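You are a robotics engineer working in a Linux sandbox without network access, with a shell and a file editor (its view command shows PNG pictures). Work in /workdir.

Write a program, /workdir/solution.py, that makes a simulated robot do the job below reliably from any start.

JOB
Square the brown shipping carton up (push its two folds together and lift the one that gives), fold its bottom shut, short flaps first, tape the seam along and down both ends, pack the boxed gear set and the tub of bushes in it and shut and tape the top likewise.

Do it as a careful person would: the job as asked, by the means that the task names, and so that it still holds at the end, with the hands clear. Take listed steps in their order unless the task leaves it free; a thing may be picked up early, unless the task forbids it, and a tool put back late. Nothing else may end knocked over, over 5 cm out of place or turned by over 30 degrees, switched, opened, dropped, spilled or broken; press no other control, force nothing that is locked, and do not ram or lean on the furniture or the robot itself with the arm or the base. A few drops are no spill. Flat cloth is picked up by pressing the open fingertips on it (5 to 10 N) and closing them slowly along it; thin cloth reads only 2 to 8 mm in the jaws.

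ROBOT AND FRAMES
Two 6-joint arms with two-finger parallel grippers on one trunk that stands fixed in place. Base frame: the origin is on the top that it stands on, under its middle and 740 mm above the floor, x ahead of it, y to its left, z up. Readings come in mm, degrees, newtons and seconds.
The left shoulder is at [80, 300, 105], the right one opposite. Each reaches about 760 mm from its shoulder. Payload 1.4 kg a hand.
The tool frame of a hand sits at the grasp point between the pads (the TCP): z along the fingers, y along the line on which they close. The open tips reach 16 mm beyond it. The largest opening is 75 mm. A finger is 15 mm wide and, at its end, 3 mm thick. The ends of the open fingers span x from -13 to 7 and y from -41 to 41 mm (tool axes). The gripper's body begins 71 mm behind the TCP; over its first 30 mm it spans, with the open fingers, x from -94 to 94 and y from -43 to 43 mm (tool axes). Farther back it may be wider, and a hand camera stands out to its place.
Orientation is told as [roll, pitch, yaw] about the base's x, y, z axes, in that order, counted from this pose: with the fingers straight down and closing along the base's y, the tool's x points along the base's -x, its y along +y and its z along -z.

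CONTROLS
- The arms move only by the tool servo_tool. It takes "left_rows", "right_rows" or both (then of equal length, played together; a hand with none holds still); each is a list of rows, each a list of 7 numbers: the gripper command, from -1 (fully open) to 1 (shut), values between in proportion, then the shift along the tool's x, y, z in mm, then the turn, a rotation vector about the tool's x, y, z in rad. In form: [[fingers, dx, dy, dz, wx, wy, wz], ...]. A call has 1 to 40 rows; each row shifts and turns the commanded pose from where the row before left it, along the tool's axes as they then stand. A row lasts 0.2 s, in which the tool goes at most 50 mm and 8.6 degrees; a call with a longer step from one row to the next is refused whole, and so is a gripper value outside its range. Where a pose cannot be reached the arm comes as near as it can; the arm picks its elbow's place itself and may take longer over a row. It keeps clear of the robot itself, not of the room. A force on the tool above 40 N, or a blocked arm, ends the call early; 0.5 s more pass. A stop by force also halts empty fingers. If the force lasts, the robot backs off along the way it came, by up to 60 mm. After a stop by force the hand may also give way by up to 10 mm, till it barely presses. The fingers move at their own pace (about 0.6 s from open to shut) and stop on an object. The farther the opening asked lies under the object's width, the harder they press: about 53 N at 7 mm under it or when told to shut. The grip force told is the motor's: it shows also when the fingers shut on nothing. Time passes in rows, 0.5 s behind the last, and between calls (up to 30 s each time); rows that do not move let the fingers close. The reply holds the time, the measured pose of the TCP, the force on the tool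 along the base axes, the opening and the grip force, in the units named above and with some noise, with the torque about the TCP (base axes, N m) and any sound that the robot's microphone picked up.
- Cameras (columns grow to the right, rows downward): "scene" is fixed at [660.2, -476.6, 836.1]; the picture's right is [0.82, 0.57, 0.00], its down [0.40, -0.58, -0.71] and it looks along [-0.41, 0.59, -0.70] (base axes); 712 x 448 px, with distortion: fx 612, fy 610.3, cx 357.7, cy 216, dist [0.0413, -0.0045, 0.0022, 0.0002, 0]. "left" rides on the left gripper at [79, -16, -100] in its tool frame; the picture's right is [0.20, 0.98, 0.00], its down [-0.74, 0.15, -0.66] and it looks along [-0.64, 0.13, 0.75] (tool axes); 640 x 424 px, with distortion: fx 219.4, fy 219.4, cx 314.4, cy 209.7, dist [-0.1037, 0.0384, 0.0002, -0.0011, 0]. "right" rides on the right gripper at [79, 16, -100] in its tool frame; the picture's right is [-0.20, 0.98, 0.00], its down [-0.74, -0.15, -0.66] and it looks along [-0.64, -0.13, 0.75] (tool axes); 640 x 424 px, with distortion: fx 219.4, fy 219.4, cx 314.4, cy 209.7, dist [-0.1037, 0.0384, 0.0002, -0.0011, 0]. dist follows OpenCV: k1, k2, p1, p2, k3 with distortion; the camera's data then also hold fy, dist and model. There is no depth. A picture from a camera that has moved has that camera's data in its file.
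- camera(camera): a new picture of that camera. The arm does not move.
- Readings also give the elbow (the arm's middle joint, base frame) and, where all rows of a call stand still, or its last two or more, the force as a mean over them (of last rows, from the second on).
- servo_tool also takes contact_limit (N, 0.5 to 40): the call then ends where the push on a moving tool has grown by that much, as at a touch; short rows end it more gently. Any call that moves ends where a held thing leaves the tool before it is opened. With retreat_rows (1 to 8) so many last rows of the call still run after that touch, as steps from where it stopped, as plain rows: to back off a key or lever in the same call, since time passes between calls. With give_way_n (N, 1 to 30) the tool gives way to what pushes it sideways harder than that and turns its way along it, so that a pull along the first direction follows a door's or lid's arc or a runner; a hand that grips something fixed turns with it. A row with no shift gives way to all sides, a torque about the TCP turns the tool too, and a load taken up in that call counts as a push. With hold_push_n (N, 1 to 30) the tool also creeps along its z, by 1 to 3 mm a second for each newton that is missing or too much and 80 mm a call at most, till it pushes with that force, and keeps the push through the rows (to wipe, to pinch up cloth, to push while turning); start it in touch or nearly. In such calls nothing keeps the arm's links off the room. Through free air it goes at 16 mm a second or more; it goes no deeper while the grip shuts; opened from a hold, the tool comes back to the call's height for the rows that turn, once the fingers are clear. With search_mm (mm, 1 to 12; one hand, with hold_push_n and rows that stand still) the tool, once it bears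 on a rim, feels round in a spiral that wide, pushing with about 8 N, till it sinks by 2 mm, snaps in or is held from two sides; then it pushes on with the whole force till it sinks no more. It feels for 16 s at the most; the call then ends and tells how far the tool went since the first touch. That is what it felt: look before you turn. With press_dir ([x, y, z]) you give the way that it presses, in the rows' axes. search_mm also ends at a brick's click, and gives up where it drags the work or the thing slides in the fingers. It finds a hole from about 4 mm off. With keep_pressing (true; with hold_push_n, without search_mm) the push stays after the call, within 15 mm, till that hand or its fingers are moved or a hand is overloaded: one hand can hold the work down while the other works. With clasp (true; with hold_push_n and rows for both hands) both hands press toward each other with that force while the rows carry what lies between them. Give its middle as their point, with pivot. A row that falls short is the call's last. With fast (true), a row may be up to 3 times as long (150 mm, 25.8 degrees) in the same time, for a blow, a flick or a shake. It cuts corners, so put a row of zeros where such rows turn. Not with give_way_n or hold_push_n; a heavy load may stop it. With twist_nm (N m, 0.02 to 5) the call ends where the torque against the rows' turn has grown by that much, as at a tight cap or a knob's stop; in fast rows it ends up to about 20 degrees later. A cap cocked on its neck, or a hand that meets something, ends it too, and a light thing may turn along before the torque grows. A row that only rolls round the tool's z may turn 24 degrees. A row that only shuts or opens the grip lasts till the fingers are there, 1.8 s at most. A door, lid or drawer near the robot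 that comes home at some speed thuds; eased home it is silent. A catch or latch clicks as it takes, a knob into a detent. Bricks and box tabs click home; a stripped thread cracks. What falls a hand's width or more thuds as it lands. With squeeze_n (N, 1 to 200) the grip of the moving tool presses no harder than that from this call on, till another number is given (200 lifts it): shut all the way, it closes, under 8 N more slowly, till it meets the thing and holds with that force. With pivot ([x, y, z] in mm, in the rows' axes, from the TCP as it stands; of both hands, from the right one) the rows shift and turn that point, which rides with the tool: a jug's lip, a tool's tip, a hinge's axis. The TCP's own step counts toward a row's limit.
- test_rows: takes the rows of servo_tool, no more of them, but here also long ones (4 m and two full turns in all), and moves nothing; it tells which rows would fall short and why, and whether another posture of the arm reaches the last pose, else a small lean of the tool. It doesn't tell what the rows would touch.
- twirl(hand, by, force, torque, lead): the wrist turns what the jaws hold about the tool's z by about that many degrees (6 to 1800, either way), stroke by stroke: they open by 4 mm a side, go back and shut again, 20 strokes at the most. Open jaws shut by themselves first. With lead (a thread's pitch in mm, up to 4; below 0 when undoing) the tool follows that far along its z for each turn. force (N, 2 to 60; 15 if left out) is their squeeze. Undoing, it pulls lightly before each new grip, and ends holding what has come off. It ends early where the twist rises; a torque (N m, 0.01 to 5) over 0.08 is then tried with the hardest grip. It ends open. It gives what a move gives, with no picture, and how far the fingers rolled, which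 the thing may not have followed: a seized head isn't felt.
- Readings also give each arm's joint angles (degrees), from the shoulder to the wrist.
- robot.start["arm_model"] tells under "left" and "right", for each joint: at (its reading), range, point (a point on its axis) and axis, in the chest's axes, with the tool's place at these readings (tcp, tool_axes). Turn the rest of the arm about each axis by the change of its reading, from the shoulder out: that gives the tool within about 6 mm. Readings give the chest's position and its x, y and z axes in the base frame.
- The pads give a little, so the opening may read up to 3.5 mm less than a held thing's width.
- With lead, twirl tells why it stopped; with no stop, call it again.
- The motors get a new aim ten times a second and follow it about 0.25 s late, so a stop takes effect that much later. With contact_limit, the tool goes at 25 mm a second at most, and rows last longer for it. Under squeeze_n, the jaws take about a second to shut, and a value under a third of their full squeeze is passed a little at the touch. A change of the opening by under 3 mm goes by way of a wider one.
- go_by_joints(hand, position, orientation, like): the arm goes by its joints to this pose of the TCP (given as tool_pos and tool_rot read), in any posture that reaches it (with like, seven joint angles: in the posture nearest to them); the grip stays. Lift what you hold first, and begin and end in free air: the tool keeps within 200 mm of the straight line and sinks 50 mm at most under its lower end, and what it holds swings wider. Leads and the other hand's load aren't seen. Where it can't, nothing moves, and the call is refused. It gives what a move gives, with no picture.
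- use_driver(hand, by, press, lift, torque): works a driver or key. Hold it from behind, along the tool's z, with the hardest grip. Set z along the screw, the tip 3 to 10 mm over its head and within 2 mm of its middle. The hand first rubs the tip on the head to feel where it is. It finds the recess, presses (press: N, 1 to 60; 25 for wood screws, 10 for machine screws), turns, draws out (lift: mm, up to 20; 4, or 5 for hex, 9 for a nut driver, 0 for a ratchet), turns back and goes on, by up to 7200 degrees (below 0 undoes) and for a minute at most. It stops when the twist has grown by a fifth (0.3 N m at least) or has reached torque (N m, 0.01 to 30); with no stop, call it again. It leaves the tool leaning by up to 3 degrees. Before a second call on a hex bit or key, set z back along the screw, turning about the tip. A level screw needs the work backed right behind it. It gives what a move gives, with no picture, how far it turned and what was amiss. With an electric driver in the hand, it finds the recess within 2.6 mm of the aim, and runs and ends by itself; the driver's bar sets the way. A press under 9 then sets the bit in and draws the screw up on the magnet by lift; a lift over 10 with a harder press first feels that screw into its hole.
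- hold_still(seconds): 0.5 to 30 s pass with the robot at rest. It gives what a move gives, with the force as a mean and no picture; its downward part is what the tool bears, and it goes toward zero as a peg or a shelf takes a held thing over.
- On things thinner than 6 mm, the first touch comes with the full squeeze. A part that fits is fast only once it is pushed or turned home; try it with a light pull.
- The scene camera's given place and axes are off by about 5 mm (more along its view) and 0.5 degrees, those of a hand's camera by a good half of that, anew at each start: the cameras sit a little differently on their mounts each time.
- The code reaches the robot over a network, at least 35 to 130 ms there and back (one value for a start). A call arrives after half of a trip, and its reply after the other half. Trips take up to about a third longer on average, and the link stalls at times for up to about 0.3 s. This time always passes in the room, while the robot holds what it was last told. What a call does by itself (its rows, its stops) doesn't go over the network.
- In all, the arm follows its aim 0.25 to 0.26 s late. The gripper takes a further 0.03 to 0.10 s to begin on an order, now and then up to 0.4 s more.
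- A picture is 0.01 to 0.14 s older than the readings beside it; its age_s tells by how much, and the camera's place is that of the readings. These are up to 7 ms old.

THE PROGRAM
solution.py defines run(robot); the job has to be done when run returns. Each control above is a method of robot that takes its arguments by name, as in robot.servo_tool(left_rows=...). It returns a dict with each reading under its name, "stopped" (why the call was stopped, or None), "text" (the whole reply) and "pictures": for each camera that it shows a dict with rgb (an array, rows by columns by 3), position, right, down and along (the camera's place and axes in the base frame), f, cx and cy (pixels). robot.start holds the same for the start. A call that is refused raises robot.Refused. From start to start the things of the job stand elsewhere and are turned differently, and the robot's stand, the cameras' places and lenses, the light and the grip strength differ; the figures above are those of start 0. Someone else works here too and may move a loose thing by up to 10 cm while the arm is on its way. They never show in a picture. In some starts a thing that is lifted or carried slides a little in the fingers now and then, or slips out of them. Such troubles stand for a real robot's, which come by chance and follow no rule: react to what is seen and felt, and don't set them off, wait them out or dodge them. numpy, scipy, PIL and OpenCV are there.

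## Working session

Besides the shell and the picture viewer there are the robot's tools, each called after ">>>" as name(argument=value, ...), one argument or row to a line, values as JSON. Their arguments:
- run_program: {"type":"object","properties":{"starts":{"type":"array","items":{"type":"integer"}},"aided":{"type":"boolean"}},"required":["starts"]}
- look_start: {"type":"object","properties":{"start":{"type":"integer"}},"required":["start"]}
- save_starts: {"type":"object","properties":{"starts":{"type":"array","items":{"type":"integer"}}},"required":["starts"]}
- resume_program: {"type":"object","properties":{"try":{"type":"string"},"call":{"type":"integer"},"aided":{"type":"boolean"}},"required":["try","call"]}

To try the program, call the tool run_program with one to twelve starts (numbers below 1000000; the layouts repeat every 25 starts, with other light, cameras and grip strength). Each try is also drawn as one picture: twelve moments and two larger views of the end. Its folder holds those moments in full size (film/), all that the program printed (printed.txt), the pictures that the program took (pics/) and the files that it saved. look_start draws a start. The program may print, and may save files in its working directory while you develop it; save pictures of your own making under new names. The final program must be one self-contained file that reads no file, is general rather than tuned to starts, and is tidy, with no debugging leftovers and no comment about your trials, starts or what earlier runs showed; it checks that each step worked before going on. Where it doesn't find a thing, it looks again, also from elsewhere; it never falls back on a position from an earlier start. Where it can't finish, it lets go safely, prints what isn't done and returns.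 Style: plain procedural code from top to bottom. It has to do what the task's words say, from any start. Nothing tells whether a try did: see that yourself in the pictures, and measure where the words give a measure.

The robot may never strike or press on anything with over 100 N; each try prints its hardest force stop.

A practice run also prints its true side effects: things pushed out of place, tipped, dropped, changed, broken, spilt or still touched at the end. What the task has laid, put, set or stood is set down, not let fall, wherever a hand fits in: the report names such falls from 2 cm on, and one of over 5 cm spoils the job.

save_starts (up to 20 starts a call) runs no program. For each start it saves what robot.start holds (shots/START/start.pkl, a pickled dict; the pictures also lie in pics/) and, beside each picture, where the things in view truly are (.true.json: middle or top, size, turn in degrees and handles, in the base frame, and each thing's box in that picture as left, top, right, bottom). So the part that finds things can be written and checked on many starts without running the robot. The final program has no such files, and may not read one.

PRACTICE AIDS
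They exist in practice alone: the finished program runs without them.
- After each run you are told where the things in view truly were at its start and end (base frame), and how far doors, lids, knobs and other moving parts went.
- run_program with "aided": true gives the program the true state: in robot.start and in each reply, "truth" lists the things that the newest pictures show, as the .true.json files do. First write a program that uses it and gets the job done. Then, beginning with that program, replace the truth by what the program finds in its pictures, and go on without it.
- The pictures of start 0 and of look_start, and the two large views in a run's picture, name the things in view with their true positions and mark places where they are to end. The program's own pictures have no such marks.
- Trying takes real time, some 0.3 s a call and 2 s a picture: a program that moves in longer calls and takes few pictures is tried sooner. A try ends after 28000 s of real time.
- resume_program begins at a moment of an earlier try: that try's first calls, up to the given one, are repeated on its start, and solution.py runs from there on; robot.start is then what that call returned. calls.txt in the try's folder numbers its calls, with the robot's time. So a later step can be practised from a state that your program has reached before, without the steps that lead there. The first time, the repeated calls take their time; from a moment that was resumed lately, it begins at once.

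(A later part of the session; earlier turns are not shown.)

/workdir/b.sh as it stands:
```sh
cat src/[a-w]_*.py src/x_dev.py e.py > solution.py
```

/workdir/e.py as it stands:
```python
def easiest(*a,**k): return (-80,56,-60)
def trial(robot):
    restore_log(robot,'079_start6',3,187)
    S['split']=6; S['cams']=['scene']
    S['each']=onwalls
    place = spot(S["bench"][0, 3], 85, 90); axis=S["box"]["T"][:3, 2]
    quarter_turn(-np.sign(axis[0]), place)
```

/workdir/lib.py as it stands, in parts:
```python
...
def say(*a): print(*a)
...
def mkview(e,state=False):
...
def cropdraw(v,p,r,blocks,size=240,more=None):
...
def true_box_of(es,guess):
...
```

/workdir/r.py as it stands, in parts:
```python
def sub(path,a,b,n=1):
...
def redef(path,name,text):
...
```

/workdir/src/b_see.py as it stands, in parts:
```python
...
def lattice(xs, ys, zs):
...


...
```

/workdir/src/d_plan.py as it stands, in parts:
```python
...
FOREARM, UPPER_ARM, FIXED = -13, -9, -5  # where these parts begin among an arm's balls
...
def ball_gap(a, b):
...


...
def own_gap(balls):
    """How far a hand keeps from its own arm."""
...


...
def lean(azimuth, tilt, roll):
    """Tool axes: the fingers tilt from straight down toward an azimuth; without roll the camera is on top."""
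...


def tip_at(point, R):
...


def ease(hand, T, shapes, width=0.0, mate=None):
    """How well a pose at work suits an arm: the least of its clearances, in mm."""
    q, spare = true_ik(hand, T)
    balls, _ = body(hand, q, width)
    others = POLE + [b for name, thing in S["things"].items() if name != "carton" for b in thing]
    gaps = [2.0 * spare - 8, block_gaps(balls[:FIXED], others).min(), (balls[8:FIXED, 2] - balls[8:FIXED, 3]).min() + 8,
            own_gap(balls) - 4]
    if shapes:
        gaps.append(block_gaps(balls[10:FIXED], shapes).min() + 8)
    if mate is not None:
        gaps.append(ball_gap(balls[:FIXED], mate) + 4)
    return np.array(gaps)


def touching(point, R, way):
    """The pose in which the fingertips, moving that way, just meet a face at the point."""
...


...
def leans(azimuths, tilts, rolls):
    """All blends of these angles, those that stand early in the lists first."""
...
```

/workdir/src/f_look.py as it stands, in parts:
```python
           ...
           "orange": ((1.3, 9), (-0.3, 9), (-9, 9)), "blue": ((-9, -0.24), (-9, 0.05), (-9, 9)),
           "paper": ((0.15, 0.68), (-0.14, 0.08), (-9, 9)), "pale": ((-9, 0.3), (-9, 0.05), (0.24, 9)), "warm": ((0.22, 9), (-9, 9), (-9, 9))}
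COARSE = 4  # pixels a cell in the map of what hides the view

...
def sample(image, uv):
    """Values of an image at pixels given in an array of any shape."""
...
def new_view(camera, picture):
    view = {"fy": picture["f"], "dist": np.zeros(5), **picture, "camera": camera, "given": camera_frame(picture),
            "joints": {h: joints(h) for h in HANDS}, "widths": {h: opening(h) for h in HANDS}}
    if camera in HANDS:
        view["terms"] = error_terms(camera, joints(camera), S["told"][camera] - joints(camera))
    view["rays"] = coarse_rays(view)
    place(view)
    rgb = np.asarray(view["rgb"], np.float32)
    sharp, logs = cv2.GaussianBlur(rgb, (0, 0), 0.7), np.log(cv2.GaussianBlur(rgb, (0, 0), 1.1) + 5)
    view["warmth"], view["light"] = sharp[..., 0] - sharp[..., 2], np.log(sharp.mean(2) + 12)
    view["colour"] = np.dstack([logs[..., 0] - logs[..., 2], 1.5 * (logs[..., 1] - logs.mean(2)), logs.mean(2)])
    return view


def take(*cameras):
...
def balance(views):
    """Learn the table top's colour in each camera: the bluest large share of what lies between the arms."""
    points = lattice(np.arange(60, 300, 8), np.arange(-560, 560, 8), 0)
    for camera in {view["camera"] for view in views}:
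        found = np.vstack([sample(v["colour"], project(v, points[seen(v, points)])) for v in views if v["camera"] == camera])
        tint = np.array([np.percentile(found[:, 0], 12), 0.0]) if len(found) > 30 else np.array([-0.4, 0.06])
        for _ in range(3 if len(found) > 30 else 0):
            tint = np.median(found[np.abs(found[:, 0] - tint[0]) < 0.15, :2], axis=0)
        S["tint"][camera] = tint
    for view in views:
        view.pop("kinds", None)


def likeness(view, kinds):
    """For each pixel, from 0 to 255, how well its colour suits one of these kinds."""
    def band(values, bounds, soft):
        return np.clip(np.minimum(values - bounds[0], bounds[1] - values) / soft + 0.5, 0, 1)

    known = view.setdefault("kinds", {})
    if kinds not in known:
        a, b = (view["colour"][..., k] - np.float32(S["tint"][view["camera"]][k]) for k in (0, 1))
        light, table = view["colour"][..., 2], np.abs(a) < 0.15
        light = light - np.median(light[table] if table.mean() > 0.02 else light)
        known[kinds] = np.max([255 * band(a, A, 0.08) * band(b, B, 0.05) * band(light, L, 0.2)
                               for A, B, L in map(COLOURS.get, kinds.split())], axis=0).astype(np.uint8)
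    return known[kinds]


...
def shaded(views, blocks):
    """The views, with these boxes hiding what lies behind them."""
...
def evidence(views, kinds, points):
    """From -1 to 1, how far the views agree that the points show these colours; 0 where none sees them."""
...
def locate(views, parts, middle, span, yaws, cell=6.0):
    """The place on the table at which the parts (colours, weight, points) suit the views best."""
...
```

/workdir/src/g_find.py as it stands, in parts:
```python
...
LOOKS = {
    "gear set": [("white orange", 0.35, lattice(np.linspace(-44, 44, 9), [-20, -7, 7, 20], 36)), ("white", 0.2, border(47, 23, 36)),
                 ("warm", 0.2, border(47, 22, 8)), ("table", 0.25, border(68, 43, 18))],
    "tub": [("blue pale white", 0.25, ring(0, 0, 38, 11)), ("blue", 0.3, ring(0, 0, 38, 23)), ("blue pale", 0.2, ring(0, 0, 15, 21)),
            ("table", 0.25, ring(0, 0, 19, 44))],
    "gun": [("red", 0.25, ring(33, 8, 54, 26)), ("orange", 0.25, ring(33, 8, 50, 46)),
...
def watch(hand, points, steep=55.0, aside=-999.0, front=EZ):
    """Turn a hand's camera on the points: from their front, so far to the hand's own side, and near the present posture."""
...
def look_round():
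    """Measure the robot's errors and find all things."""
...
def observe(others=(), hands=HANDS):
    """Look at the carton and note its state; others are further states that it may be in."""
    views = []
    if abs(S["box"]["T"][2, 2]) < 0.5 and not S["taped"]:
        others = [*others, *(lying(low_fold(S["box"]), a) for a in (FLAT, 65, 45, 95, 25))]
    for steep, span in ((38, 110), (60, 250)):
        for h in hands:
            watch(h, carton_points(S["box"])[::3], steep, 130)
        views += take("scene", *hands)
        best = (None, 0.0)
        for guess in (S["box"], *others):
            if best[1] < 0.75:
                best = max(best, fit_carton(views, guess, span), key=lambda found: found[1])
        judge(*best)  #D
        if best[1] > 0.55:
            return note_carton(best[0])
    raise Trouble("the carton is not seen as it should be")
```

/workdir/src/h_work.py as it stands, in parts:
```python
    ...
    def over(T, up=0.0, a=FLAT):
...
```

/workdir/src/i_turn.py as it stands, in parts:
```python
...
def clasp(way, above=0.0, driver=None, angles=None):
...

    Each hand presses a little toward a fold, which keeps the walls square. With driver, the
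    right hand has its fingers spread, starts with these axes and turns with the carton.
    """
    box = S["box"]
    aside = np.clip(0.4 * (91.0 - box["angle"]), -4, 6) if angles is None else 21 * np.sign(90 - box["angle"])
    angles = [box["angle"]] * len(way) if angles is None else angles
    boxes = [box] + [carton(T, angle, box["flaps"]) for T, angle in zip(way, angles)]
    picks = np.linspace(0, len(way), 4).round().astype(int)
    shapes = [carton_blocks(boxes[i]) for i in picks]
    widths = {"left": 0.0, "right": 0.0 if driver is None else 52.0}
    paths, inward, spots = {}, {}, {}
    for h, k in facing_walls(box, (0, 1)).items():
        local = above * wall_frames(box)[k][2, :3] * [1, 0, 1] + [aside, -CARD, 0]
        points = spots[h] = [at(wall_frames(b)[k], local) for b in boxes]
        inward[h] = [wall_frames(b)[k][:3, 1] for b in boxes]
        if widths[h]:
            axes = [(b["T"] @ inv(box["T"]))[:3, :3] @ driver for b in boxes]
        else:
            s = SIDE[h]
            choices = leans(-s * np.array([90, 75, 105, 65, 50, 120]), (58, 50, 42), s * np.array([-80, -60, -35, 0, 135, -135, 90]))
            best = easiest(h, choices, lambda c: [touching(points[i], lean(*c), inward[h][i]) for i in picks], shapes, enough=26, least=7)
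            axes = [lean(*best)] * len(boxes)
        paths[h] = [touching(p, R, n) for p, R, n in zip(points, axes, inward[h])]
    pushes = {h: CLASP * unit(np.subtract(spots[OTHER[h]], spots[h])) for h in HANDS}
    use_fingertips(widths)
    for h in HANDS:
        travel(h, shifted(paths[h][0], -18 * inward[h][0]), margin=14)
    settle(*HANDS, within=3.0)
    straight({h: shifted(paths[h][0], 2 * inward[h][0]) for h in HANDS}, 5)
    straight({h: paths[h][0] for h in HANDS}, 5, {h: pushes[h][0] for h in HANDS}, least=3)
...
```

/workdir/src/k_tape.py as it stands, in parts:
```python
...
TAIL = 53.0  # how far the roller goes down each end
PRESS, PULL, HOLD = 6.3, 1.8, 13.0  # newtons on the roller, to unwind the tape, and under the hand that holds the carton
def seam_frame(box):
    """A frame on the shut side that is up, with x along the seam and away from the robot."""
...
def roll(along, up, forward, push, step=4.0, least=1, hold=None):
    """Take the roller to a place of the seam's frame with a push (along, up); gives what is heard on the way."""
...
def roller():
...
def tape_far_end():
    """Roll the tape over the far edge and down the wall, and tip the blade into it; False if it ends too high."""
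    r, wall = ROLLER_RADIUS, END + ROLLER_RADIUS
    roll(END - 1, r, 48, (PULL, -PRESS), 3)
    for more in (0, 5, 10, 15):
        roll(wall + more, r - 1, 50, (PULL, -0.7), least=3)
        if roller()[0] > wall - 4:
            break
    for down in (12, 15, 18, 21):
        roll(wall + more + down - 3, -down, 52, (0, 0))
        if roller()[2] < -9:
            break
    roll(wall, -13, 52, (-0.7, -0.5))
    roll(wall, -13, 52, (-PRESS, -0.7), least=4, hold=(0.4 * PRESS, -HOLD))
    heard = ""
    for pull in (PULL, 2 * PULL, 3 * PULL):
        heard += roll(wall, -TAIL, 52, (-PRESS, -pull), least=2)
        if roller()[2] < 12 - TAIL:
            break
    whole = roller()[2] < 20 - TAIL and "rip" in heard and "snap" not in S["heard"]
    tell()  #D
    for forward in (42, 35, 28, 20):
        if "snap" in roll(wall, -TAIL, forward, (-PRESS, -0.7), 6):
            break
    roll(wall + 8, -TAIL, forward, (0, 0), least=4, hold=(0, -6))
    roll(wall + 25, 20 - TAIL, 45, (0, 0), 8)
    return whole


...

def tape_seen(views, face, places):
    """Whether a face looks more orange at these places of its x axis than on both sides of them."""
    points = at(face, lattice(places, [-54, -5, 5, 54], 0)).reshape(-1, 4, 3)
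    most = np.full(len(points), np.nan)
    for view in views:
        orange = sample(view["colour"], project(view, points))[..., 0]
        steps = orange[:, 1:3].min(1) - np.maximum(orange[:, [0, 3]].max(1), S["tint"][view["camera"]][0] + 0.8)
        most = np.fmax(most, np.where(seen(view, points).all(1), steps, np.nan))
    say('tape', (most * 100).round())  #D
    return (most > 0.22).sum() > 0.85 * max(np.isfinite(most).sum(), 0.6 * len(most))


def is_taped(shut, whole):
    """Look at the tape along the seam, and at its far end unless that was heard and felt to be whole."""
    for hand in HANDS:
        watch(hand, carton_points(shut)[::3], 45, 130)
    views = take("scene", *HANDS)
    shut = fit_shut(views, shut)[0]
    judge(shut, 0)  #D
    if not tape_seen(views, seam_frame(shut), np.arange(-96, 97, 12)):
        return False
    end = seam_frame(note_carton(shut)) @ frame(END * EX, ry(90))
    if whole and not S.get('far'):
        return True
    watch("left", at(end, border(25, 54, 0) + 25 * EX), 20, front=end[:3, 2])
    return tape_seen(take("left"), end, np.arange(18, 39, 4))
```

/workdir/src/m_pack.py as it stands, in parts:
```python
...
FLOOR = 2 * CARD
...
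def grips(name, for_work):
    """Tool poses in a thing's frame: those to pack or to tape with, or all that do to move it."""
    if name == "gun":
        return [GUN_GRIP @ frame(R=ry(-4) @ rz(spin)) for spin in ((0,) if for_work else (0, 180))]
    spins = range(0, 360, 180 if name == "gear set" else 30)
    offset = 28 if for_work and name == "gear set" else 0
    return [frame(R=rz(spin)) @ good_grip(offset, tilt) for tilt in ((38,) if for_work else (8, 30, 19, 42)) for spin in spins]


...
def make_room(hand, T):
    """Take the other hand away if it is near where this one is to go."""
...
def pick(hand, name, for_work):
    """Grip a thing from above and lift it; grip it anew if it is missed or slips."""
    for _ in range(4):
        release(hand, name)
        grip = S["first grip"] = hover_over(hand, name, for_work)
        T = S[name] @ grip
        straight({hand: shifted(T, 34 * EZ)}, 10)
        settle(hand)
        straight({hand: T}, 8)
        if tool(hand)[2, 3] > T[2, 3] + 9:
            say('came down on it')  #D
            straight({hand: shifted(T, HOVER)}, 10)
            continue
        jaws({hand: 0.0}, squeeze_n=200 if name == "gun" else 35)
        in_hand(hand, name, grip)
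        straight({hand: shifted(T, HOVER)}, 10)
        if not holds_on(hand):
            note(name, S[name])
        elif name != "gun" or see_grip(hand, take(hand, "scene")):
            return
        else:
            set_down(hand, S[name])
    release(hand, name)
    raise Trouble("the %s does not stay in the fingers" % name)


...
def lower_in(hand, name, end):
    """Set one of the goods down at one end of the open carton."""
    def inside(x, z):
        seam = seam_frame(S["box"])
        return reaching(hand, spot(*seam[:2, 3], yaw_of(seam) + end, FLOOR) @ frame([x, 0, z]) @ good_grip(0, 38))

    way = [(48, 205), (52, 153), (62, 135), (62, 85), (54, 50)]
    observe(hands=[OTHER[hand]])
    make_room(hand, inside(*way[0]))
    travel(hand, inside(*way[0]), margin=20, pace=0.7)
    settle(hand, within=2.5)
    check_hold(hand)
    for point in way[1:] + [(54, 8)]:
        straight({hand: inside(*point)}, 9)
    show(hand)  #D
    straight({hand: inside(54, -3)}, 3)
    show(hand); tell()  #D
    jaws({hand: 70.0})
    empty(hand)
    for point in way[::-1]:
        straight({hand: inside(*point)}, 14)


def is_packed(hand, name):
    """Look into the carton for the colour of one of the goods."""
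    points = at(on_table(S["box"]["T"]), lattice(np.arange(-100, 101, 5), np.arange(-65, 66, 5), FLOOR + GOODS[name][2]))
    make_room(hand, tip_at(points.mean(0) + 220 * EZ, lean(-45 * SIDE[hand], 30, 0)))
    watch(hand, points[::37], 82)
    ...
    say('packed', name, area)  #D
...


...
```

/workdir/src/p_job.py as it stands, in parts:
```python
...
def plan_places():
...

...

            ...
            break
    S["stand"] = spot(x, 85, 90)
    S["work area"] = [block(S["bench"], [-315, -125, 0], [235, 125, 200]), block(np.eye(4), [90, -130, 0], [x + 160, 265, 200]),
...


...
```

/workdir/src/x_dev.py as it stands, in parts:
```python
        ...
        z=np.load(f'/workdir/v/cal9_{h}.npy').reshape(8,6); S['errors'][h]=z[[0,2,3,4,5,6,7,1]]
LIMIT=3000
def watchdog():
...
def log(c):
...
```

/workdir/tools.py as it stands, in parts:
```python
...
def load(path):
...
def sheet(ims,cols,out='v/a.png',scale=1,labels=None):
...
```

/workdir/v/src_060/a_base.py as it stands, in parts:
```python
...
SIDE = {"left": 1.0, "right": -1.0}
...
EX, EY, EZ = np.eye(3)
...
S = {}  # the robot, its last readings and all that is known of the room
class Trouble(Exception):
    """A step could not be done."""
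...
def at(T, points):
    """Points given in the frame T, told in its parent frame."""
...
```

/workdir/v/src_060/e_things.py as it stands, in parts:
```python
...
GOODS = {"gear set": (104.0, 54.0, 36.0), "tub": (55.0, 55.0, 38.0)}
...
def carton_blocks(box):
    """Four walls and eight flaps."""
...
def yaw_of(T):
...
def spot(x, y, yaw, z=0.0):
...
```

```bash
cd /workdir && cat > ed.py <<'E'
from r import *
# A
sub('d_',"""            own_gap(balls) - 4]
""","""            min(own_gap(balls), ball_gap(balls[:FIXED], balls[FIXED:] * [1, -1, 1, 1])) - 4]
""")
sub('i_',"picks = np.linspace(0, len(way), 4).round().astype(int)\n    shapes = [carton_blocks(boxes[i]) for i in picks]",
 "picks = [(0, 18), (len(way), 18)] + [(i, 0) for i in np.linspace(0, len(way), 6).round().astype(int)]\n    shapes = [carton_blocks(boxes[i]) for i, _ in picks]")
sub('i_',"""            choices = leans(-s * np.array([90, 75, 105, 65, 50, 120]), (58, 50, 42), s * np.array([-80, -60, -35, 0, 135, -135, 90]))
            best = easiest(h, choices, lambda c: [touching(points[i], lean(*c), inward[h][i]) for i in picks], shapes, enough=26, least=7)
""","""            choices = leans(-s * np.array([90, 80, 70, 105, 60, 50, 120]), (57, 50, 42) if driver is None else (57, 62, 53),
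                            s * np.array([-60, -80, -45, -25, 0, 135, -135, 90]))
            best = easiest(h, choices, lambda c: [touching(points[i] - back * inward[h][i], lean(*c), inward[h][i]) for i, back in picks],
                           shapes, enough=24, least=1)
""")
sub('p_','spot(x, 85, 90)','spot(x, 76, 90)')
# D
sub('f_','"warm": ((0.22, 9), (-9, 9), (-9, 9))}','\n           "warm": ((0.22, 9), (-9, 9), (-9, 9)), "cool": ((-9, 0.14), (-9, 9), (-9, 9))}')
sub('f_','(0.24, 9)), \n','(0.24, 9)),\n')
redef('m_','is_packed','''
def is_packed(hand, name, end):
    """Look into the carton for the colour of one of the goods: first at its own end, then all over."""
    seam = seam_frame(S["box"])
    points = at(spot(*seam[:2, 3], yaw_of(seam) + end), lattice(np.arange(95, -96, -5), np.arange(-60, 61, 5), FLOOR + GOODS[name][2]))
    make_room(hand, tip_at(points.mean(0) + 220 * EZ, lean(-45 * SIDE[hand], 30, 0)))
    for part in (points[:500:13], points[::23], points[-500::13]):
        watch(hand, part, 82)
        area = 25 * (evidence(shaded(take(hand), S["things"]["carton"]), "cool" if name == "tub" else "paper", points) > 0.3).sum()
        say('packed', name, area)  #D
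        if area > (400 if name == "tub" else 1200):
            return True
    return False
''')
sub('m_','is_packed(hand, name):','is_packed(hand, name, end):',2)
sub('m_','offset = 28 if','offset = 23 if')
sub('m_','(62, 85), (54, 50)]','(62, 85), (56, 50)]'); sub('m_','[(54, 8)]','[(56, 8)]'); sub('m_','inside(54, -3)','inside(56, -3)')
# E
sub('m_','T[2, 3] + 9:','T[2, 3] + 15:')
sub('g_','for steep, span in ((38, 110), (60, 250)):','for steep, span, enough in ((38, 110, 0.52), (60, 250, 0.36)):')
sub('g_','if best[1] > 0.55:','if best[1] > enough:')
# C
sub('k_',"""    for more in (0, 5, 10, 15):
        roll(wall + more, r - 1, 50, (PULL, -0.7), least=3)
        if roller()[0] > wall - 4:
            break
    for down in (12, 15, 18, 21):
        roll(wall + more + down - 3, -down, 52, (0, 0))
        if roller()[2] < -9:
            break
    roll(wall, -13, 52, (-0.7, -0.5))
    roll(wall, -13, 52, (-PRESS, -0.7), least=4, hold=(0.4 * PRESS, -HOLD))
    heard = ""
    for pull in (PULL, 2 * PULL, 3 * PULL):
        heard += roll(wall, -TAIL, 52, (-PRESS, -pull), least=2)
        if roller()[2] < 12 - TAIL:
            break
    whole = roller()[2] < 20 - TAIL and "rip" in heard and "snap" not in S["heard"]
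""","""    for more in (0, 5, 10, 15):
        if roller()[0] < wall - 3:
            roll(wall + more, r - 1, 50, (PULL, -0.7), least=3)
    # A roller that is pressed on too near the edge climbs over it or wedges there.
    for down in (21, 25, 29, 33, 37, 41):
        roll(wall + down - 12, -down, 52, (0, 0), least=3)
        if roller()[2] < -17:
            roll(wall, -down, 52, (-0.7, -0.5))
            roll(wall, -down, 52, (-PRESS, -0.7), least=4, hold=(0.4 * PRESS, -HOLD))
            before = S["heard"]
            heard = roll(wall, -TAIL - 2, 52, (-PRESS, -PULL), least=2)
            if roller()[2] < 15 - TAIL:
                break
    else:
        raise Trouble("the roller does not get down the far end")
    whole = "rip" in heard.partition("snap")[0] and "snap" not in before
""")
sub('k_',"def tape_seen(views, face, places):","def tape_seen(views, face, places, least):")
sub('k_',"(most > 0.22)","(most > least)")
sub('k_',"np.arange(-96, 97, 12))","np.arange(-96, 97, 12), 0.2)")
sub('k_',"np.arange(18, 39, 4))","np.arange(18, 39, 4), 0.11)")
# memory
sub('f_',"""    rgb = np.asarray(view["rgb"], np.float32)
    sharp, logs = cv2.GaussianBlur(rgb, (0, 0), 0.7), np.log(cv2.GaussianBlur(rgb, (0, 0), 1.1) + 5)
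    view["warmth"], view["light"] = sharp[..., 0] - sharp[..., 2], np.log(sharp.mean(2) + 12)
    view["colour"] = np.dstack([logs[..., 0] - logs[..., 2], 1.5 * (logs[..., 1] - logs.mean(2)), logs.mean(2)])
    return view
""",'''    sharp = cv2.GaussianBlur(np.float32(view["rgb"]), (0, 0), 0.7)
    view["warmth"], view["light"] = sharp[..., 0] - sharp[..., 2], np.log(sharp.mean(2) + 12)
    return view


def colours(view):
    """For each pixel, its log red/blue, its greenness and its log brightness."""
    logs = np.log(cv2.GaussianBlur(np.float32(view["rgb"]), (0, 0), 1.1) + 5)
    return cv2.transform(logs, np.array([[1, 0, -1], [-0.5, 1, -0.5], [1 / 3, 1 / 3, 1 / 3]]))
''')
sub('f_','sample(v["colour"],','sample(colours(v),')
sub('f_',"""        a, b = (view["colour"][..., k] - np.float32(S["tint"][view["camera"]][k]) for k in (0, 1))
        light, table = view["colour"][..., 2], np.abs(a) < 0.15
""","""        if len(known) > 4:
            del known[next(iter(known))]
        a, b, light = cv2.split(colours(view) - np.float32([*S["tint"][view["camera"]], 0]))
        table = np.abs(a) < 0.15
""")
sub('k_','sample(view["colour"],','sample(colours(view),')
sub('x_','LIMIT=3000','LIMIT=2800')
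E
python3 ed.py && cat > t35.py <<'E'
from lib import *
import resource
L=pickle.load(open('runs/084_start30/log.pkl','rb')); L=[e for e in L if e['tag']==0]
print(resource.getrusage(0).ru_maxrss//1000)
def survey():
    vs=[mkview(e) for e in L]; balance(vs)
    return vs,locate(vs[:16], LOOKS["flat"], (200, 0), (200, 350), np.arange(0, 180, 3), 8.0)
import lib; lib.survey=survey
t=time.time(); look_round(); print(time.time()-t,resource.getrusage(0).ru_maxrss//1000)
for t in L[0]['truth']+L[1]['truth']:
    if 'carton ' not in t['name']: print(t['name'],t['centre'])
print(S['errors']['scene'],S['errors']['left'][[0,6]],S['errors']['right'][[0,6]])
E
python3 t35.py; free -m; nproc
```

```text
108
cal 0.42 {'scene': array([42, 52]), 'left': array([100,  81,  74,  66,  67,  78,  83,  75,  70,  58,  86, 100]), 'right': array([84, 80, 91, 75, 85, 66, 75, 95, 64, 74, 55, 95])}
cal 0.17 {'scene': array([58, 66]), 'left': array([100, 100,  98, 100, 100,  94,  97,  87,  89,  94,  98, 100]), 'right': array([ 93,  98,  93, 100,  94,  89,  81,  97, 100,  97,  92, 100])}
find gear set [70.2 88.5] 98 [-1.5  0.1 -3.9] 0.8 0.88
find tub [167.7 143.7] 0 [-2.3  3.7 -0. ] 0.64 0.51
find gun [ 232.5 -523.2] -8 [ 2.7 -3.  -4. ] 0.78 0.79
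table [ 271.1 -159.9] [345.3 592. ] leaflet [ 428.1 -188.9] -92 0.75
19.73579216003418 271
brown shipping carton [153.0, -117.0, 2.0]
boxed gear set [87.0, 91.0, 18.0]
red tape gun [254.0, -521.0, 29.0]
blue motor lead [149.0, 520.0, 3.0]
brown shipping carton [153.0, -117.0, 2.0]
boxed gear set [87.0, 91.0, 18.0]
red tape gun [254.0, -521.0, 29.0]
blue motor lead [149.0, 520.0, 3.0]
blue plug [25.0, 494.0, 7.0]
blue plug [25.0, 546.0, 7.0]
[ 2.1 -0.  -2.  -0.   0.4  0.1] [[-0.9  0.2  0.8  1.7 -0.5  2.7]
 [-0.2 -0.5 -0.6  0.3 -0.5 -0.1]] [[-0.4  0.1  1.6  3.9 -0.6 -2.5]
 [ 0.6  0.6 -1.4 -0.2 -0.8 -0. ]]
               total        used        free      shared  buff/cache   available
Mem:            3984         395        3027          13         792        3589
Swap:              0           0           0
2
```

```bash
cd /workdir && cat >> t35.py <<'E'
vs=[mkview(e) for e in L if e['cam']=='scene']; tb=true_box_of(L,S['box']); print(err(S['box'],tb))
sheet([cropdraw(v,S['box']['T'][:3,3]+[0,80,0],330,carton_blocks(S['box'])+S['things']['gear set']+S['things']['tub'],600,carton_blocks(tb)) for v in vs],2)
E
python3 t35.py | tail -1
```

```text
[-20.  -2.   0.] 0.6 a0.0 [0 0 0 0 0 0 0 0]
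```

View /workdir/v/a.png

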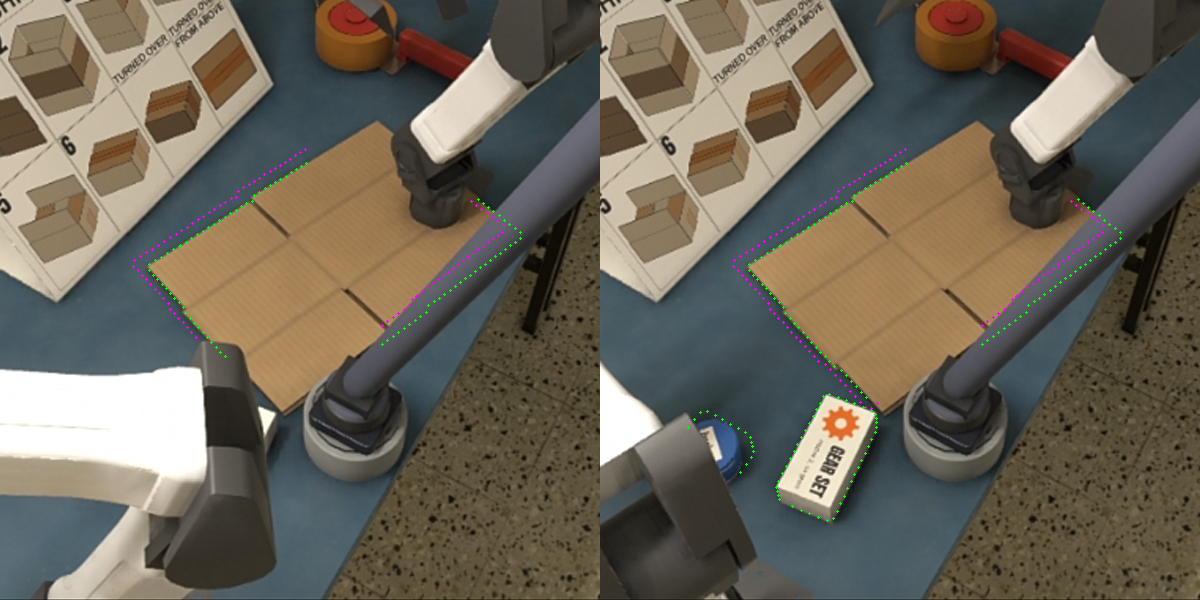

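```bash
cd /workdir && echo 'def trial(robot): steps(robot)' > e.py && sh b.sh && python3 -c "import solution" && (nohup sh -c 'for i in $(seq 400); do free -m | awk "/Mem/{print \$7}"; sleep 5; done' > v/mem.txt 2>&1 &)
```

```text
(no output)
```

>>> run_program(
  starts=[30,42,47,29,40,48,25,27,32,33],
  aided=true,
)

```text
start 30: the program ran to its end; ended at 651 s after 324 calls; force stops 0; side effects: none; picture: runs/087_start30/film.png
truly, at the start (base frame, mm): brown shipping carton middle [153.0, -117.0, 2.0], turned -109.0 degrees; boxed gear set middle [87.0, 91.0, 18.0], turned 99.0 degrees; brown shipping carton inside top [114.0, -103.0, 79.0], turned -109.0 degrees; tub of bushes middle [185.0, 147.0, 19.0], turned 144.0 degrees; brown shipping carton back top flap middle [187.0, -286.0, 11.0], turned to 0.0 degrees (shut 90.0, open 0.0); carton leaflet middle [447.0, -184.0, 133.0], turned -92.0 degrees; brown shipping carton front top flap middle [235.0, -144.0, 2.0], turned to 0.0 degrees (shut 90.0, open 0.0); brown shipping carton left top flap middle [241.0, -115.0, 8.0], turned to 0.0 degrees (shut 90.0, open 0.0); brown shipping carton back wall middle [105.0, -259.0, 11.0], turned to 178.0 degrees (shut 90.0, open 0.0); red tape gun middle [254.0, -521.0, 29.0], turned -8.0 degrees; brown shipping carton left wall middle [163.0, -88.0, 8.0], turned to 2.0 degrees (shut 90.0, open 0.0); brown shipping carton back bottom flap middle [24.0, -231.0, 11.0], turned to 0.0 degrees (shut 90.0, open 0.0); brown shipping carton front bottom flap middle [72.0, -89.0, 2.0], turned to 0.0 degrees (shut 90.0, open 0.0); brown shipping carton left bottom flap middle [85.0, -62.0, 8.0], turned to 0.0 degrees (shut 90.0, open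 0.0); blue motor lead middle [149.0, 520.0, 3.0]
truly, at the end (base frame, mm): brown shipping carton middle [216.0, 157.0, 124.0], turned -137.0 degrees; boxed gear set middle [454.0, 185.0, 18.0], turned -179.0 degrees; brown shipping carton inside top [268.0, 100.0, 166.0], turned -137.0 degrees; tub of bushes middle [392.0, 304.0, 19.0], turned 144.0 degrees; brown shipping carton front bottom flap middle [237.0, 134.0, 195.0], turned to 53.2 degrees (shut 90.0, open 0.0); brown shipping carton left bottom flap middle [315.0, 146.0, 167.0], turned to 91.3 degrees (shut 90.0, open 0.0); brown shipping carton back bottom flap middle [295.0, 62.0, 195.0], turned to 53.0 degrees (shut 90.0, open 0.0); brown shipping carton left wall middle [344.0, 171.0, 124.0], turned to 87.5 degrees (shut 90.0, open 0.0); brown shipping carton right bottom flap middle [216.0, 51.0, 167.0], turned to 92.5 degrees (shut 90.0, open 0.0); brown shipping carton right wall middle [187.0, 26.0, 124.0], turned to 87.5 degrees (shut 90.0, open 0.0); brown shipping carton back wall middle [316.0, 40.0, 124.0], turned to 92.5 degrees (shut 90.0, open 0.0); brown shipping carton left top flap middle [344.0, 170.0, 42.0], turned to 1.1 degrees (shut 90.0, open 0.0); brown shipping carton front top flap middle [217.0, 156.0, 38.0], turned to 1.2 degrees (shut 90.0, open 0.0); brown shipping carton right top flap middle [187.0, 26.0, 42.0], turned to -0.0 degrees (shut 90.0, open 0.0); red tape gun middle [226.0, -107.0, 29.0], turned -42.0 degrees; carton leaflet middle [447.0, -184.0, 133.0], turned -92.0 degrees
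truly, parts that move: brown shipping carton back top flap turns from 90 (shut) to 0 (open) degrees: 0 at the start, -0.7 to 1 on the way, 0 at the end; brown shipping carton front top flap turns from 90 (shut) to 0 (open) degrees: 0 at the start, -0.2 to 1.9 on the way, 1.2 at the end; brown shipping carton left top flap turns from 90 (shut) to 0 (open) degrees: 0 at the start, 0 to 1.5 on the way, 1.1 at the end; brown shipping carton back wall turns from 90 (shut) to 0 (open) degrees: 178 at the start, 45 to 178 on the way, 92.5 at the end; brown shipping carton left wall turns from 90 (shut) to 0 (open) degrees: 2 at the start, 2 to 135 on the way, 87.5 at the end; brown shipping carton back bottom flap turns from 90 (shut) to 0 (open) degrees: 0 at the start, -1.5 to 90.4 on the way, 53 at the end; brown shipping carton front bottom flap turns from 90 (shut) to 0 (open) degrees: 0 at the start, -1.5 to 90.3 on the way, 53.2 at the end; brown shipping carton left bottom flap turns from 90 (shut) to 0 (open) degrees: 0 at the start, 0 to 150.7 on the way, 91.3 at the end
Could not tape the bottom: there is no free place for the gun
Could not tape the bottom: there is no free place for the gun
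Could not tape the bottom: there is no free place for the gun

start 42: the program ran to its end; ended at 1004 s after 498 calls; force stops 0; side effects: none; picture: runs/087_start42/film.png
truly, at the start (base frame, mm): boxed gear set middle [181.0, -52.0, 18.0], turned -67.0 degrees; brown shipping carton inside top [213.0, 166.0, 79.0], turned 89.0 degrees; tub of bushes middle [62.0, -145.0, 19.0], turned 7.0 degrees; brown shipping carton back bottom flap middle [261.0, 315.0, 11.0], turned to 0.0 degrees (shut 90.0, open 0.0); brown shipping carton front bottom flap middle [257.0, 165.0, 2.0], turned to 0.0 degrees (shut 90.0, open 0.0); brown shipping carton left bottom flap middle [252.0, 135.0, 8.0], turned to 0.0 degrees (shut 90.0, open 0.0); brown shipping carton back wall middle [174.0, 317.0, 11.0], turned to 178.0 degrees (shut 90.0, open 0.0); blue plug middle [225.0, -444.0, 7.0], turned -90.0 degrees; blue plug middle [225.0, -496.0, 7.0], turned -90.0 degrees; brown shipping carton left wall middle [170.0, 137.0, 8.0], turned to 2.0 degrees (shut 90.0, open 0.0); brown shipping carton back top flap middle [88.0, 319.0, 11.0], turned to 0.0 degrees (shut 90.0, open 0.0); brown shipping carton front top flap middle [84.0, 169.0, 2.0], turned to 0.0 degrees (shut 90.0, open 0.0); brown shipping carton left top flap middle [87.0, 139.0, 8.0], turned to 0.0 degrees (shut 90.0, open 0.0)
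truly, at the end (base frame, mm): brown shipping carton middle [163.0, 170.0, 50.0], turned 42.0 degrees; boxed gear set middle [258.0, 123.0, 25.0], turned 43.0 degrees; tub of bushes middle [58.0, -149.0, 19.0], turned 3.0 degrees; brown shipping carton right top flap middle [295.0, 186.0, 132.0], turned to 0.3 degrees (shut 90.0, open 0.0); brown shipping carton right wall middle [296.0, 186.0, 50.0], turned to 87.7 degrees (shut 90.0, open 0.0); brown shipping carton back top flap middle [269.0, 60.0, 136.0], turned to 0.9 degrees (shut 90.0, open 0.0); brown shipping carton left top flap middle [136.0, 43.0, 132.0], turned to -0.2 degrees (shut 90.0, open 0.0); brown shipping carton front top flap middle [163.0, 169.0, 136.0], turned to 1.3 degrees (shut 90.0, open 0.0); brown shipping carton back wall middle [269.0, 59.0, 50.0], turned to 92.3 degrees (shut 90.0, open 0.0); brown shipping carton left wall middle [137.0, 43.0, 50.0], turned to 87.7 degrees (shut 90.0, open 0.0); brown shipping carton front bottom flap middle [188.0, 141.0, 2.0], turned to 90.0 degrees (shut 90.0, open 0.0); brown shipping carton back bottom flap middle [244.0, 88.0, 2.0], turned to 90.1 degrees (shut 90.0, open 0.0); brown shipping carton left bottom flap middle [164.0, 70.0, 6.0], turned to 89.8 degrees (shut 90.0, open 0.0); red tape gun middle [25.0, 521.0, 29.0], turned -172.0 degrees
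truly, parts that move: brown shipping carton back bottom flap turns from 90 (shut) to 0 (open) degrees: 0 at the start, -1.5 to 90.3 on the way, 90.1 at the end; brown shipping carton front bottom flap turns from 90 (shut) to 0 (open) degrees: 0 at the start, -1.5 to 90.3 on the way, 90 at the end; brown shipping carton left bottom flap turns from 90 (shut) to 0 (open) degrees: 0 at the start, 0 to 152.7 on the way, 89.8 at the end; brown shipping carton back wall turns from 90 (shut) to 0 (open) degrees: 178 at the start, 45 to 178 on the way, 92.3 at the end; brown shipping carton left wall turns from 90 (shut) to 0 (open) degrees: 2 at the start, 2 to 135 on the way, 87.7 at the end; brown shipping carton back top flap turns from 90 (shut) to 0 (open) degrees: 0 at the start, -2 to 2 on the way, 0.9 at the end; brown shipping carton front top flap turns from 90 (shut) to 0 (open) degrees: 0 at the start, -2.1 to 5.2 on the way, 1.3 at the end; brown shipping carton left top flap turns from 90 (shut) to 0 (open) degrees: 0 at the start, -0.2 to 0 on the way, -0.2 at the end
Could not tape the bottom: the roller does not get down the far end
Could not pack the tub: the left arm finds no free way
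Could not pack the tub: the left arm finds no free way
Could not pack the tub: the left arm finds no free way

start 47: the program ran to its end; ended at 471 s after 240 calls; force stops 0; side effects: none; picture: runs/087_start47/film.png
truly, at the start (base frame, mm): brown shipping carton middle [149.0, -34.0, 2.0], turned -113.0 degrees; boxed gear set middle [222.0, 213.0, 18.0], turned 153.0 degrees; brown shipping carton inside top [111.0, -17.0, 79.0], turned -113.0 degrees; tub of bushes middle [8.0, 124.0, 19.0], turned 116.0 degrees; red tape gun middle [290.0, -381.0, 29.0], turned -2.0 degrees; carton leaflet middle [441.0, 65.0, 133.0], turned -87.0 degrees; brown shipping carton back top flap middle [170.0, -206.0, 11.0], turned to 0.0 degrees (shut 90.0, open 0.0); brown shipping carton front top flap middle [229.0, -68.0, 2.0], turned to 0.0 degrees (shut 90.0, open 0.0); brown shipping carton left top flap middle [237.0, -39.0, 8.0], turned to 0.0 degrees (shut 90.0, open 0.0); brown shipping carton back wall middle [90.0, -172.0, 11.0], turned to 178.0 degrees (shut 90.0, open 0.0); brown shipping carton left wall middle [161.0, -6.0, 8.0], turned to 2.0 degrees (shut 90.0, open 0.0); brown shipping carton right wall middle [78.0, -199.0, 4.0], turned to 2.0 degrees (shut 90.0, open 0.0); brown shipping carton left bottom flap middle [85.0, 26.0, 8.0], turned to 0.0 degrees (shut 90.0, open 0.0); blue motor lead middle [149.0, 620.0, 3.0]; brown shipping carton front bottom flap middle [70.0, 0.0, 2.0], turned to 0.0 degrees (shut 90.0, open 0.0); blue plug middle [25.0, 594.0, 7.0], turned 90.0 degrees
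truly, at the end (base frame, mm): brown shipping carton middle [145.0, 183.0, 124.0], turned -133.0 degrees; boxed gear set middle [350.0, 457.0, 18.0], turned 119.0 degrees; brown shipping carton inside top [200.0, 130.0, 166.0], turned -133.0 degrees; tub of bushes middle [8.0, 124.0, 19.0], turned 116.0 degrees; brown shipping carton back bottom flap middle [261.0, 81.0, 210.0], turned to -1.4 degrees (shut 90.0, open 0.0); brown shipping carton left bottom flap middle [251.0, 181.0, 168.0], turned to 91.0 degrees (shut 90.0, open 0.0); brown shipping carton left wall middle [276.0, 210.0, 124.0], turned to 92.3 degrees (shut 90.0, open 0.0); brown shipping carton right bottom flap middle [154.0, 84.0, 168.0], turned to 90.5 degrees (shut 90.0, open 0.0); brown shipping carton back wall middle [260.0, 82.0, 124.0], turned to 87.7 degrees (shut 90.0, open 0.0); brown shipping carton front bottom flap middle [144.0, 184.0, 210.0], turned to -1.4 degrees (shut 90.0, open 0.0); brown shipping carton left top flap middle [275.0, 209.0, 42.0], turned to 1.2 degrees (shut 90.0, open 0.0); brown shipping carton right wall middle [129.0, 55.0, 124.0], turned to 92.3 degrees (shut 90.0, open 0.0); brown shipping carton back top flap middle [260.0, 82.0, 38.0], turned to 0.9 degrees (shut 90.0, open 0.0); carton leaflet middle [441.0, 65.0, 133.0], turned -87.0 degrees; brown shipping carton front top flap middle [145.0, 182.0, 38.0], turned to 1.3 degrees (shut 90.0, open 0.0); brown shipping carton right top flap middle [129.0, 55.0, 42.0], turned to 0.0 degrees (shut 90.0, open 0.0)
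truly, parts that move: brown shipping carton back top flap turns from 90 (shut) to 0 (open) degrees: 0 at the start, 0 to 0.9 on the way, 0.9 at the end; brown shipping carton front top flap turns from 90 (shut) to 0 (open) degrees: 0 at the start, 0 to 1.3 on the way, 1.3 at the end; brown shipping carton left top flap turns from 90 (shut) to 0 (open) degrees: 0 at the start, 0 to 2.3 on the way, 1.2 at the end; brown shipping carton back wall turns from 90 (shut) to 0 (open) degrees: 178 at the start, 45 to 178 on the way, 87.7 at the end; brown shipping carton left wall turns from 90 (shut) to 0 (open) degrees: 2 at the start, 2 to 135 on the way, 92.3 at the end; brown shipping carton right wall turns from 90 (shut) to 0 (open) degrees: 2 at the start, 2 to 135 on the way, 92.3 at the end; brown shipping carton left bottom flap turns from 90 (shut) to 0 (open) degrees: 0 at the start, -2.4 to 150.2 on the way, 91 at the end; brown shipping carton front bottom flap turns from 90 (shut) to 0 (open) degrees: 0 at the start, -1.5 to 3.3 on the way, -1.4 at the end
Could not fold the bottom shut: a pose is out of the left arm's reach
Could not fold the bottom shut: a pose is out of the left arm's reach
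Could not fold the bottom shut: a pose is out of the left arm's reach

start 29: the program ran to its end; ended at 1369 s after 687 calls; force stops 0; side effects: none; picture: runs/087_start29/film.png
truly, at the start (base frame, mm): boxed gear set middle [231.0, 242.0, 18.0], turned 177.0 degrees; brown shipping carton inside top [87.0, -96.0, 79.0], turned -88.0 degrees; tub of bushes middle [196.0, 110.0, 19.0], turned -18.0 degrees; brown shipping carton back top flap middle [221.0, -241.0, 11.0], turned to 0.0 degrees (shut 90.0, open 0.0); brown shipping carton right top flap middle [218.0, -271.0, 4.0], turned to -0.0 degrees (shut 90.0, open 0.0); red tape gun middle [238.0, -459.0, 29.0], turned 13.0 degrees; carton leaflet middle [507.0, -64.0, 133.0], turned -86.0 degrees; brown shipping carton right wall middle [136.0, -275.0, 4.0], turned to 2.0 degrees (shut 90.0, open 0.0); brown shipping carton back wall middle [135.0, -244.0, 11.0], turned to 178.0 degrees (shut 90.0, open 0.0); brown shipping carton left top flap middle [211.0, -61.0, 8.0], turned to 0.0 degrees (shut 90.0, open 0.0); blue motor lead middle [149.0, 520.0, 3.0]; brown shipping carton right bottom flap middle [54.0, -277.0, 4.0], turned to -0.0 degrees (shut 90.0, open 0.0); brown shipping carton back bottom flap middle [49.0, -247.0, 11.0], turned to 0.0 degrees (shut 90.0, open 0.0); brown shipping carton left wall middle [128.0, -64.0, 8.0], turned to 2.0 degrees (shut 90.0, open 0.0); brown shipping carton front bottom flap middle [43.0, -98.0, 2.0], turned to 0.0 degrees (shut 90.0, open 0.0); brown shipping carton left bottom flap middle [46.0, -67.0, 8.0], turned to 0.0 degrees (shut 90.0, open 0.0)
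truly, at the end (base frame, mm): brown shipping carton middle [294.0, 35.0, 50.0], turned -143.0 degrees; brown shipping carton left top flap middle [301.0, 135.0, 94.0], turned to 90.0 degrees (shut 90.0, open 0.0); brown shipping carton left wall middle [331.0, 159.0, 50.0], turned to 87.4 degrees (shut 90.0, open 0.0); red tape gun middle [255.0, -456.0, 29.0], turned 16.0 degrees; brown shipping carton back top flap middle [220.0, 124.0, 98.0], turned to 90.1 degrees (shut 90.0, open 0.0); brown shipping carton back wall middle [197.0, 154.0, 50.0], turned to 92.6 degrees (shut 90.0, open 0.0); brown shipping carton front top flap middle [271.0, 66.0, 98.0], turned to 90.3 degrees (shut 90.0, open 0.0); carton leaflet middle [507.0, -64.0, 133.0], turned -86.0 degrees; brown shipping carton right top flap middle [190.0, 55.0, 94.0], turned to 90.0 degrees (shut 90.0, open 0.0); blue motor lead middle [149.0, 520.0, 3.0]; brown shipping carton right wall middle [160.0, 31.0, 50.0], turned to 87.4 degrees (shut 90.0, open 0.0)
truly, parts that move: brown shipping carton back top flap turns from 90 (shut) to 0 (open) degrees: 0 at the start, -1.4 to 90.1 on the way, 90.1 at the end; brown shipping carton right top flap turns from 90 (shut) to 0 (open) degrees: -0 at the start, -0 to 129 on the way, 90 at the end; brown shipping carton right wall turns from 90 (shut) to 0 (open) degrees: 2 at the start, 2 to 135 on the way, 87.4 at the end; brown shipping carton back wall turns from 90 (shut) to 0 (open) degrees: 178 at the start, 45 to 178 on the way, 92.6 at the end; brown shipping carton left top flap turns from 90 (shut) to 0 (open) degrees: 0 at the start, 0 to 128.8 on the way, 90 at the end; brown shipping carton right bottom flap turns from 90 (shut) to 0 (open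) degrees: -0 at the start, -0 to 152.6 on the way, 89.7 at the end; brown shipping carton back bottom flap turns from 90 (shut) to 0 (open) degrees: 0 at the start, -1.5 to 90.2 on the way, 89.6 at the end; brown shipping carton left wall turns from 90 (shut) to 0 (open) degrees: 2 at the start, 2 to 135 on the way, 87.4 at the end

start 40: the program ran to its end; ended at 1479 s after 739 calls; force stops 0; side effects: none; picture: runs/087_start40/film.png
truly, at the start (base frame, mm): brown shipping carton middle [167.0, -126.0, 2.0], turned -73.0 degrees; boxed gear set middle [43.0, 131.0, 18.0], turned 135.0 degrees; brown shipping carton inside top [126.0, -138.0, 79.0], turned -73.0 degrees; tub of bushes middle [209.0, 141.0, 19.0], turned -153.0 degrees; brown shipping carton back top flap middle [293.0, -243.0, 11.0], turned to 0.0 degrees (shut 90.0, open 0.0); brown shipping carton back wall middle [211.0, -269.0, 11.0], turned to 178.0 degrees (shut 90.0, open 0.0); carton leaflet middle [482.0, -238.0, 133.0], turned -96.0 degrees; brown shipping carton back bottom flap middle [128.0, -294.0, 11.0], turned to 0.0 degrees (shut 90.0, open 0.0); brown shipping carton front top flap middle [249.0, -100.0, 2.0], turned to 0.0 degrees (shut 90.0, open 0.0); brown shipping carton left top flap middle [237.0, -73.0, 8.0], turned to 0.0 degrees (shut 90.0, open 0.0); brown shipping carton left wall middle [158.0, -97.0, 8.0], turned to 2.0 degrees (shut 90.0, open 0.0); red tape gun middle [133.0, -522.0, 29.0], turned 17.0 degrees; brown shipping carton front bottom flap middle [84.0, -151.0, 2.0], turned to 0.0 degrees (shut 90.0, open 0.0); brown shipping carton left bottom flap middle [79.0, -121.0, 8.0], turned to 0.0 degrees (shut 90.0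, open 0.0); blue motor lead middle [149.0, 520.0, 3.0]
truly, at the end (base frame, mm): brown shipping carton middle [305.0, 35.0, 50.0], turned -146.0 degrees; carton leaflet middle [482.0, -238.0, 133.0], turned -96.0 degrees; brown shipping carton left top flap middle [316.0, 134.0, 94.0], turned to 89.9 degrees (shut 90.0, open 0.0); brown shipping carton left wall middle [347.0, 157.0, 50.0], turned to 87.5 degrees (shut 90.0, open 0.0); brown shipping carton back top flap middle [234.0, 127.0, 98.0], turned to 90.2 degrees (shut 90.0, open 0.0); brown shipping carton back wall middle [213.0, 158.0, 50.0], turned to 92.5 degrees (shut 90.0, open 0.0); brown shipping carton front top flap middle [283.0, 67.0, 98.0], turned to 90.3 degrees (shut 90.0, open 0.0); brown shipping carton right top flap middle [201.0, 59.0, 94.0], turned to 89.9 degrees (shut 90.0, open 0.0); red tape gun middle [138.0, -527.0, 29.0], turned 18.0 degrees; brown shipping carton right wall middle [171.0, 36.0, 50.0], turned to 87.5 degrees (shut 90.0, open 0.0); blue motor lead middle [149.0, 520.0, 3.0]
truly, parts that move: brown shipping carton back top flap turns from 90 (shut) to 0 (open) degrees: 0 at the start, 0 to 90.3 on the way, 90.2 at the end; brown shipping carton back wall turns from 90 (shut) to 0 (open) degrees: 178 at the start, 45 to 178 on the way, 92.5 at the end; brown shipping carton back bottom flap turns from 90 (shut) to 0 (open) degrees: 0 at the start, 0 to 90.3 on the way, 90 at the end; brown shipping carton front top flap turns from 90 (shut) to 0 (open) degrees: 0 at the start, -1.4 to 90.3 on the way, 90.3 at the end; brown shipping carton left top flap turns from 90 (shut) to 0 (open) degrees: 0 at the start, 0 to 129.6 on the way, 89.9 at the end; brown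 shipping carton left wall turns from 90 (shut) to 0 (open) degrees: 2 at the start, 2 to 135 on the way, 87.5 at the end; brown shipping carton front bottom flap turns from 90 (shut) to 0 (open) degrees: 0 at the start, 0 to 90.3 on the way, 90 at the end; brown shipping carton left bottom flap turns from 90 (shut) to 0 (open) degrees: 0 at the start, 0 to 150.2 on the way, 89.7 at the end
Could not tape the bottom: the robot stopped short (stopped in row 7 (right hand): the held thing left the tool; the commanded pose is now the measured one)

start 48: the program ran to its end; ended at 588 s after 296 calls; force stops 0; side effects: none; picture: runs/087_start48/film.png
truly, at the start (base frame, mm): boxed gear set middle [181.0, 119.0, 18.0], turned 98.0 degrees; brown shipping carton inside top [70.0, -62.0, 79.0], turned -93.0 degrees; tub of bushes middle [56.0, 149.0, 19.0], turned 144.0 degrees; carton leaflet middle [471.0, -228.0, 133.0], turned -83.0 degrees; brown shipping carton back top flap middle [190.0, -219.0, 11.0], turned to 0.0 degrees (shut 90.0, open 0.0); brown shipping carton back wall middle [104.0, -214.0, 11.0], turned to 178.0 degrees (shut 90.0, open 0.0); red tape gun middle [166.0, -533.0, 29.0], turned 21.0 degrees; brown shipping carton front top flap middle [199.0, -69.0, 2.0], turned to 0.0 degrees (shut 90.0, open 0.0); brown shipping carton left top flap middle [196.0, -39.0, 8.0], turned to 0.0 degrees (shut 90.0, open 0.0); brown shipping carton back bottom flap middle [18.0, -210.0, 11.0], turned to 0.0 degrees (shut 90.0, open 0.0); brown shipping carton left wall middle [114.0, -35.0, 8.0], turned to 2.0 degrees (shut 90.0, open 0.0); blue motor lead middle [149.0, 520.0, 3.0]; brown shipping carton front bottom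 flap middle [26.0, -60.0, 2.0], turned to 0.0 degrees (shut 90.0, open 0.0); brown shipping carton left bottom flap middle [32.0, -30.0, 8.0], turned to 0.0 degrees (shut 90.0, open 0.0); blue plug middle [25.0, 494.0, 7.0], turned 90.0 degrees
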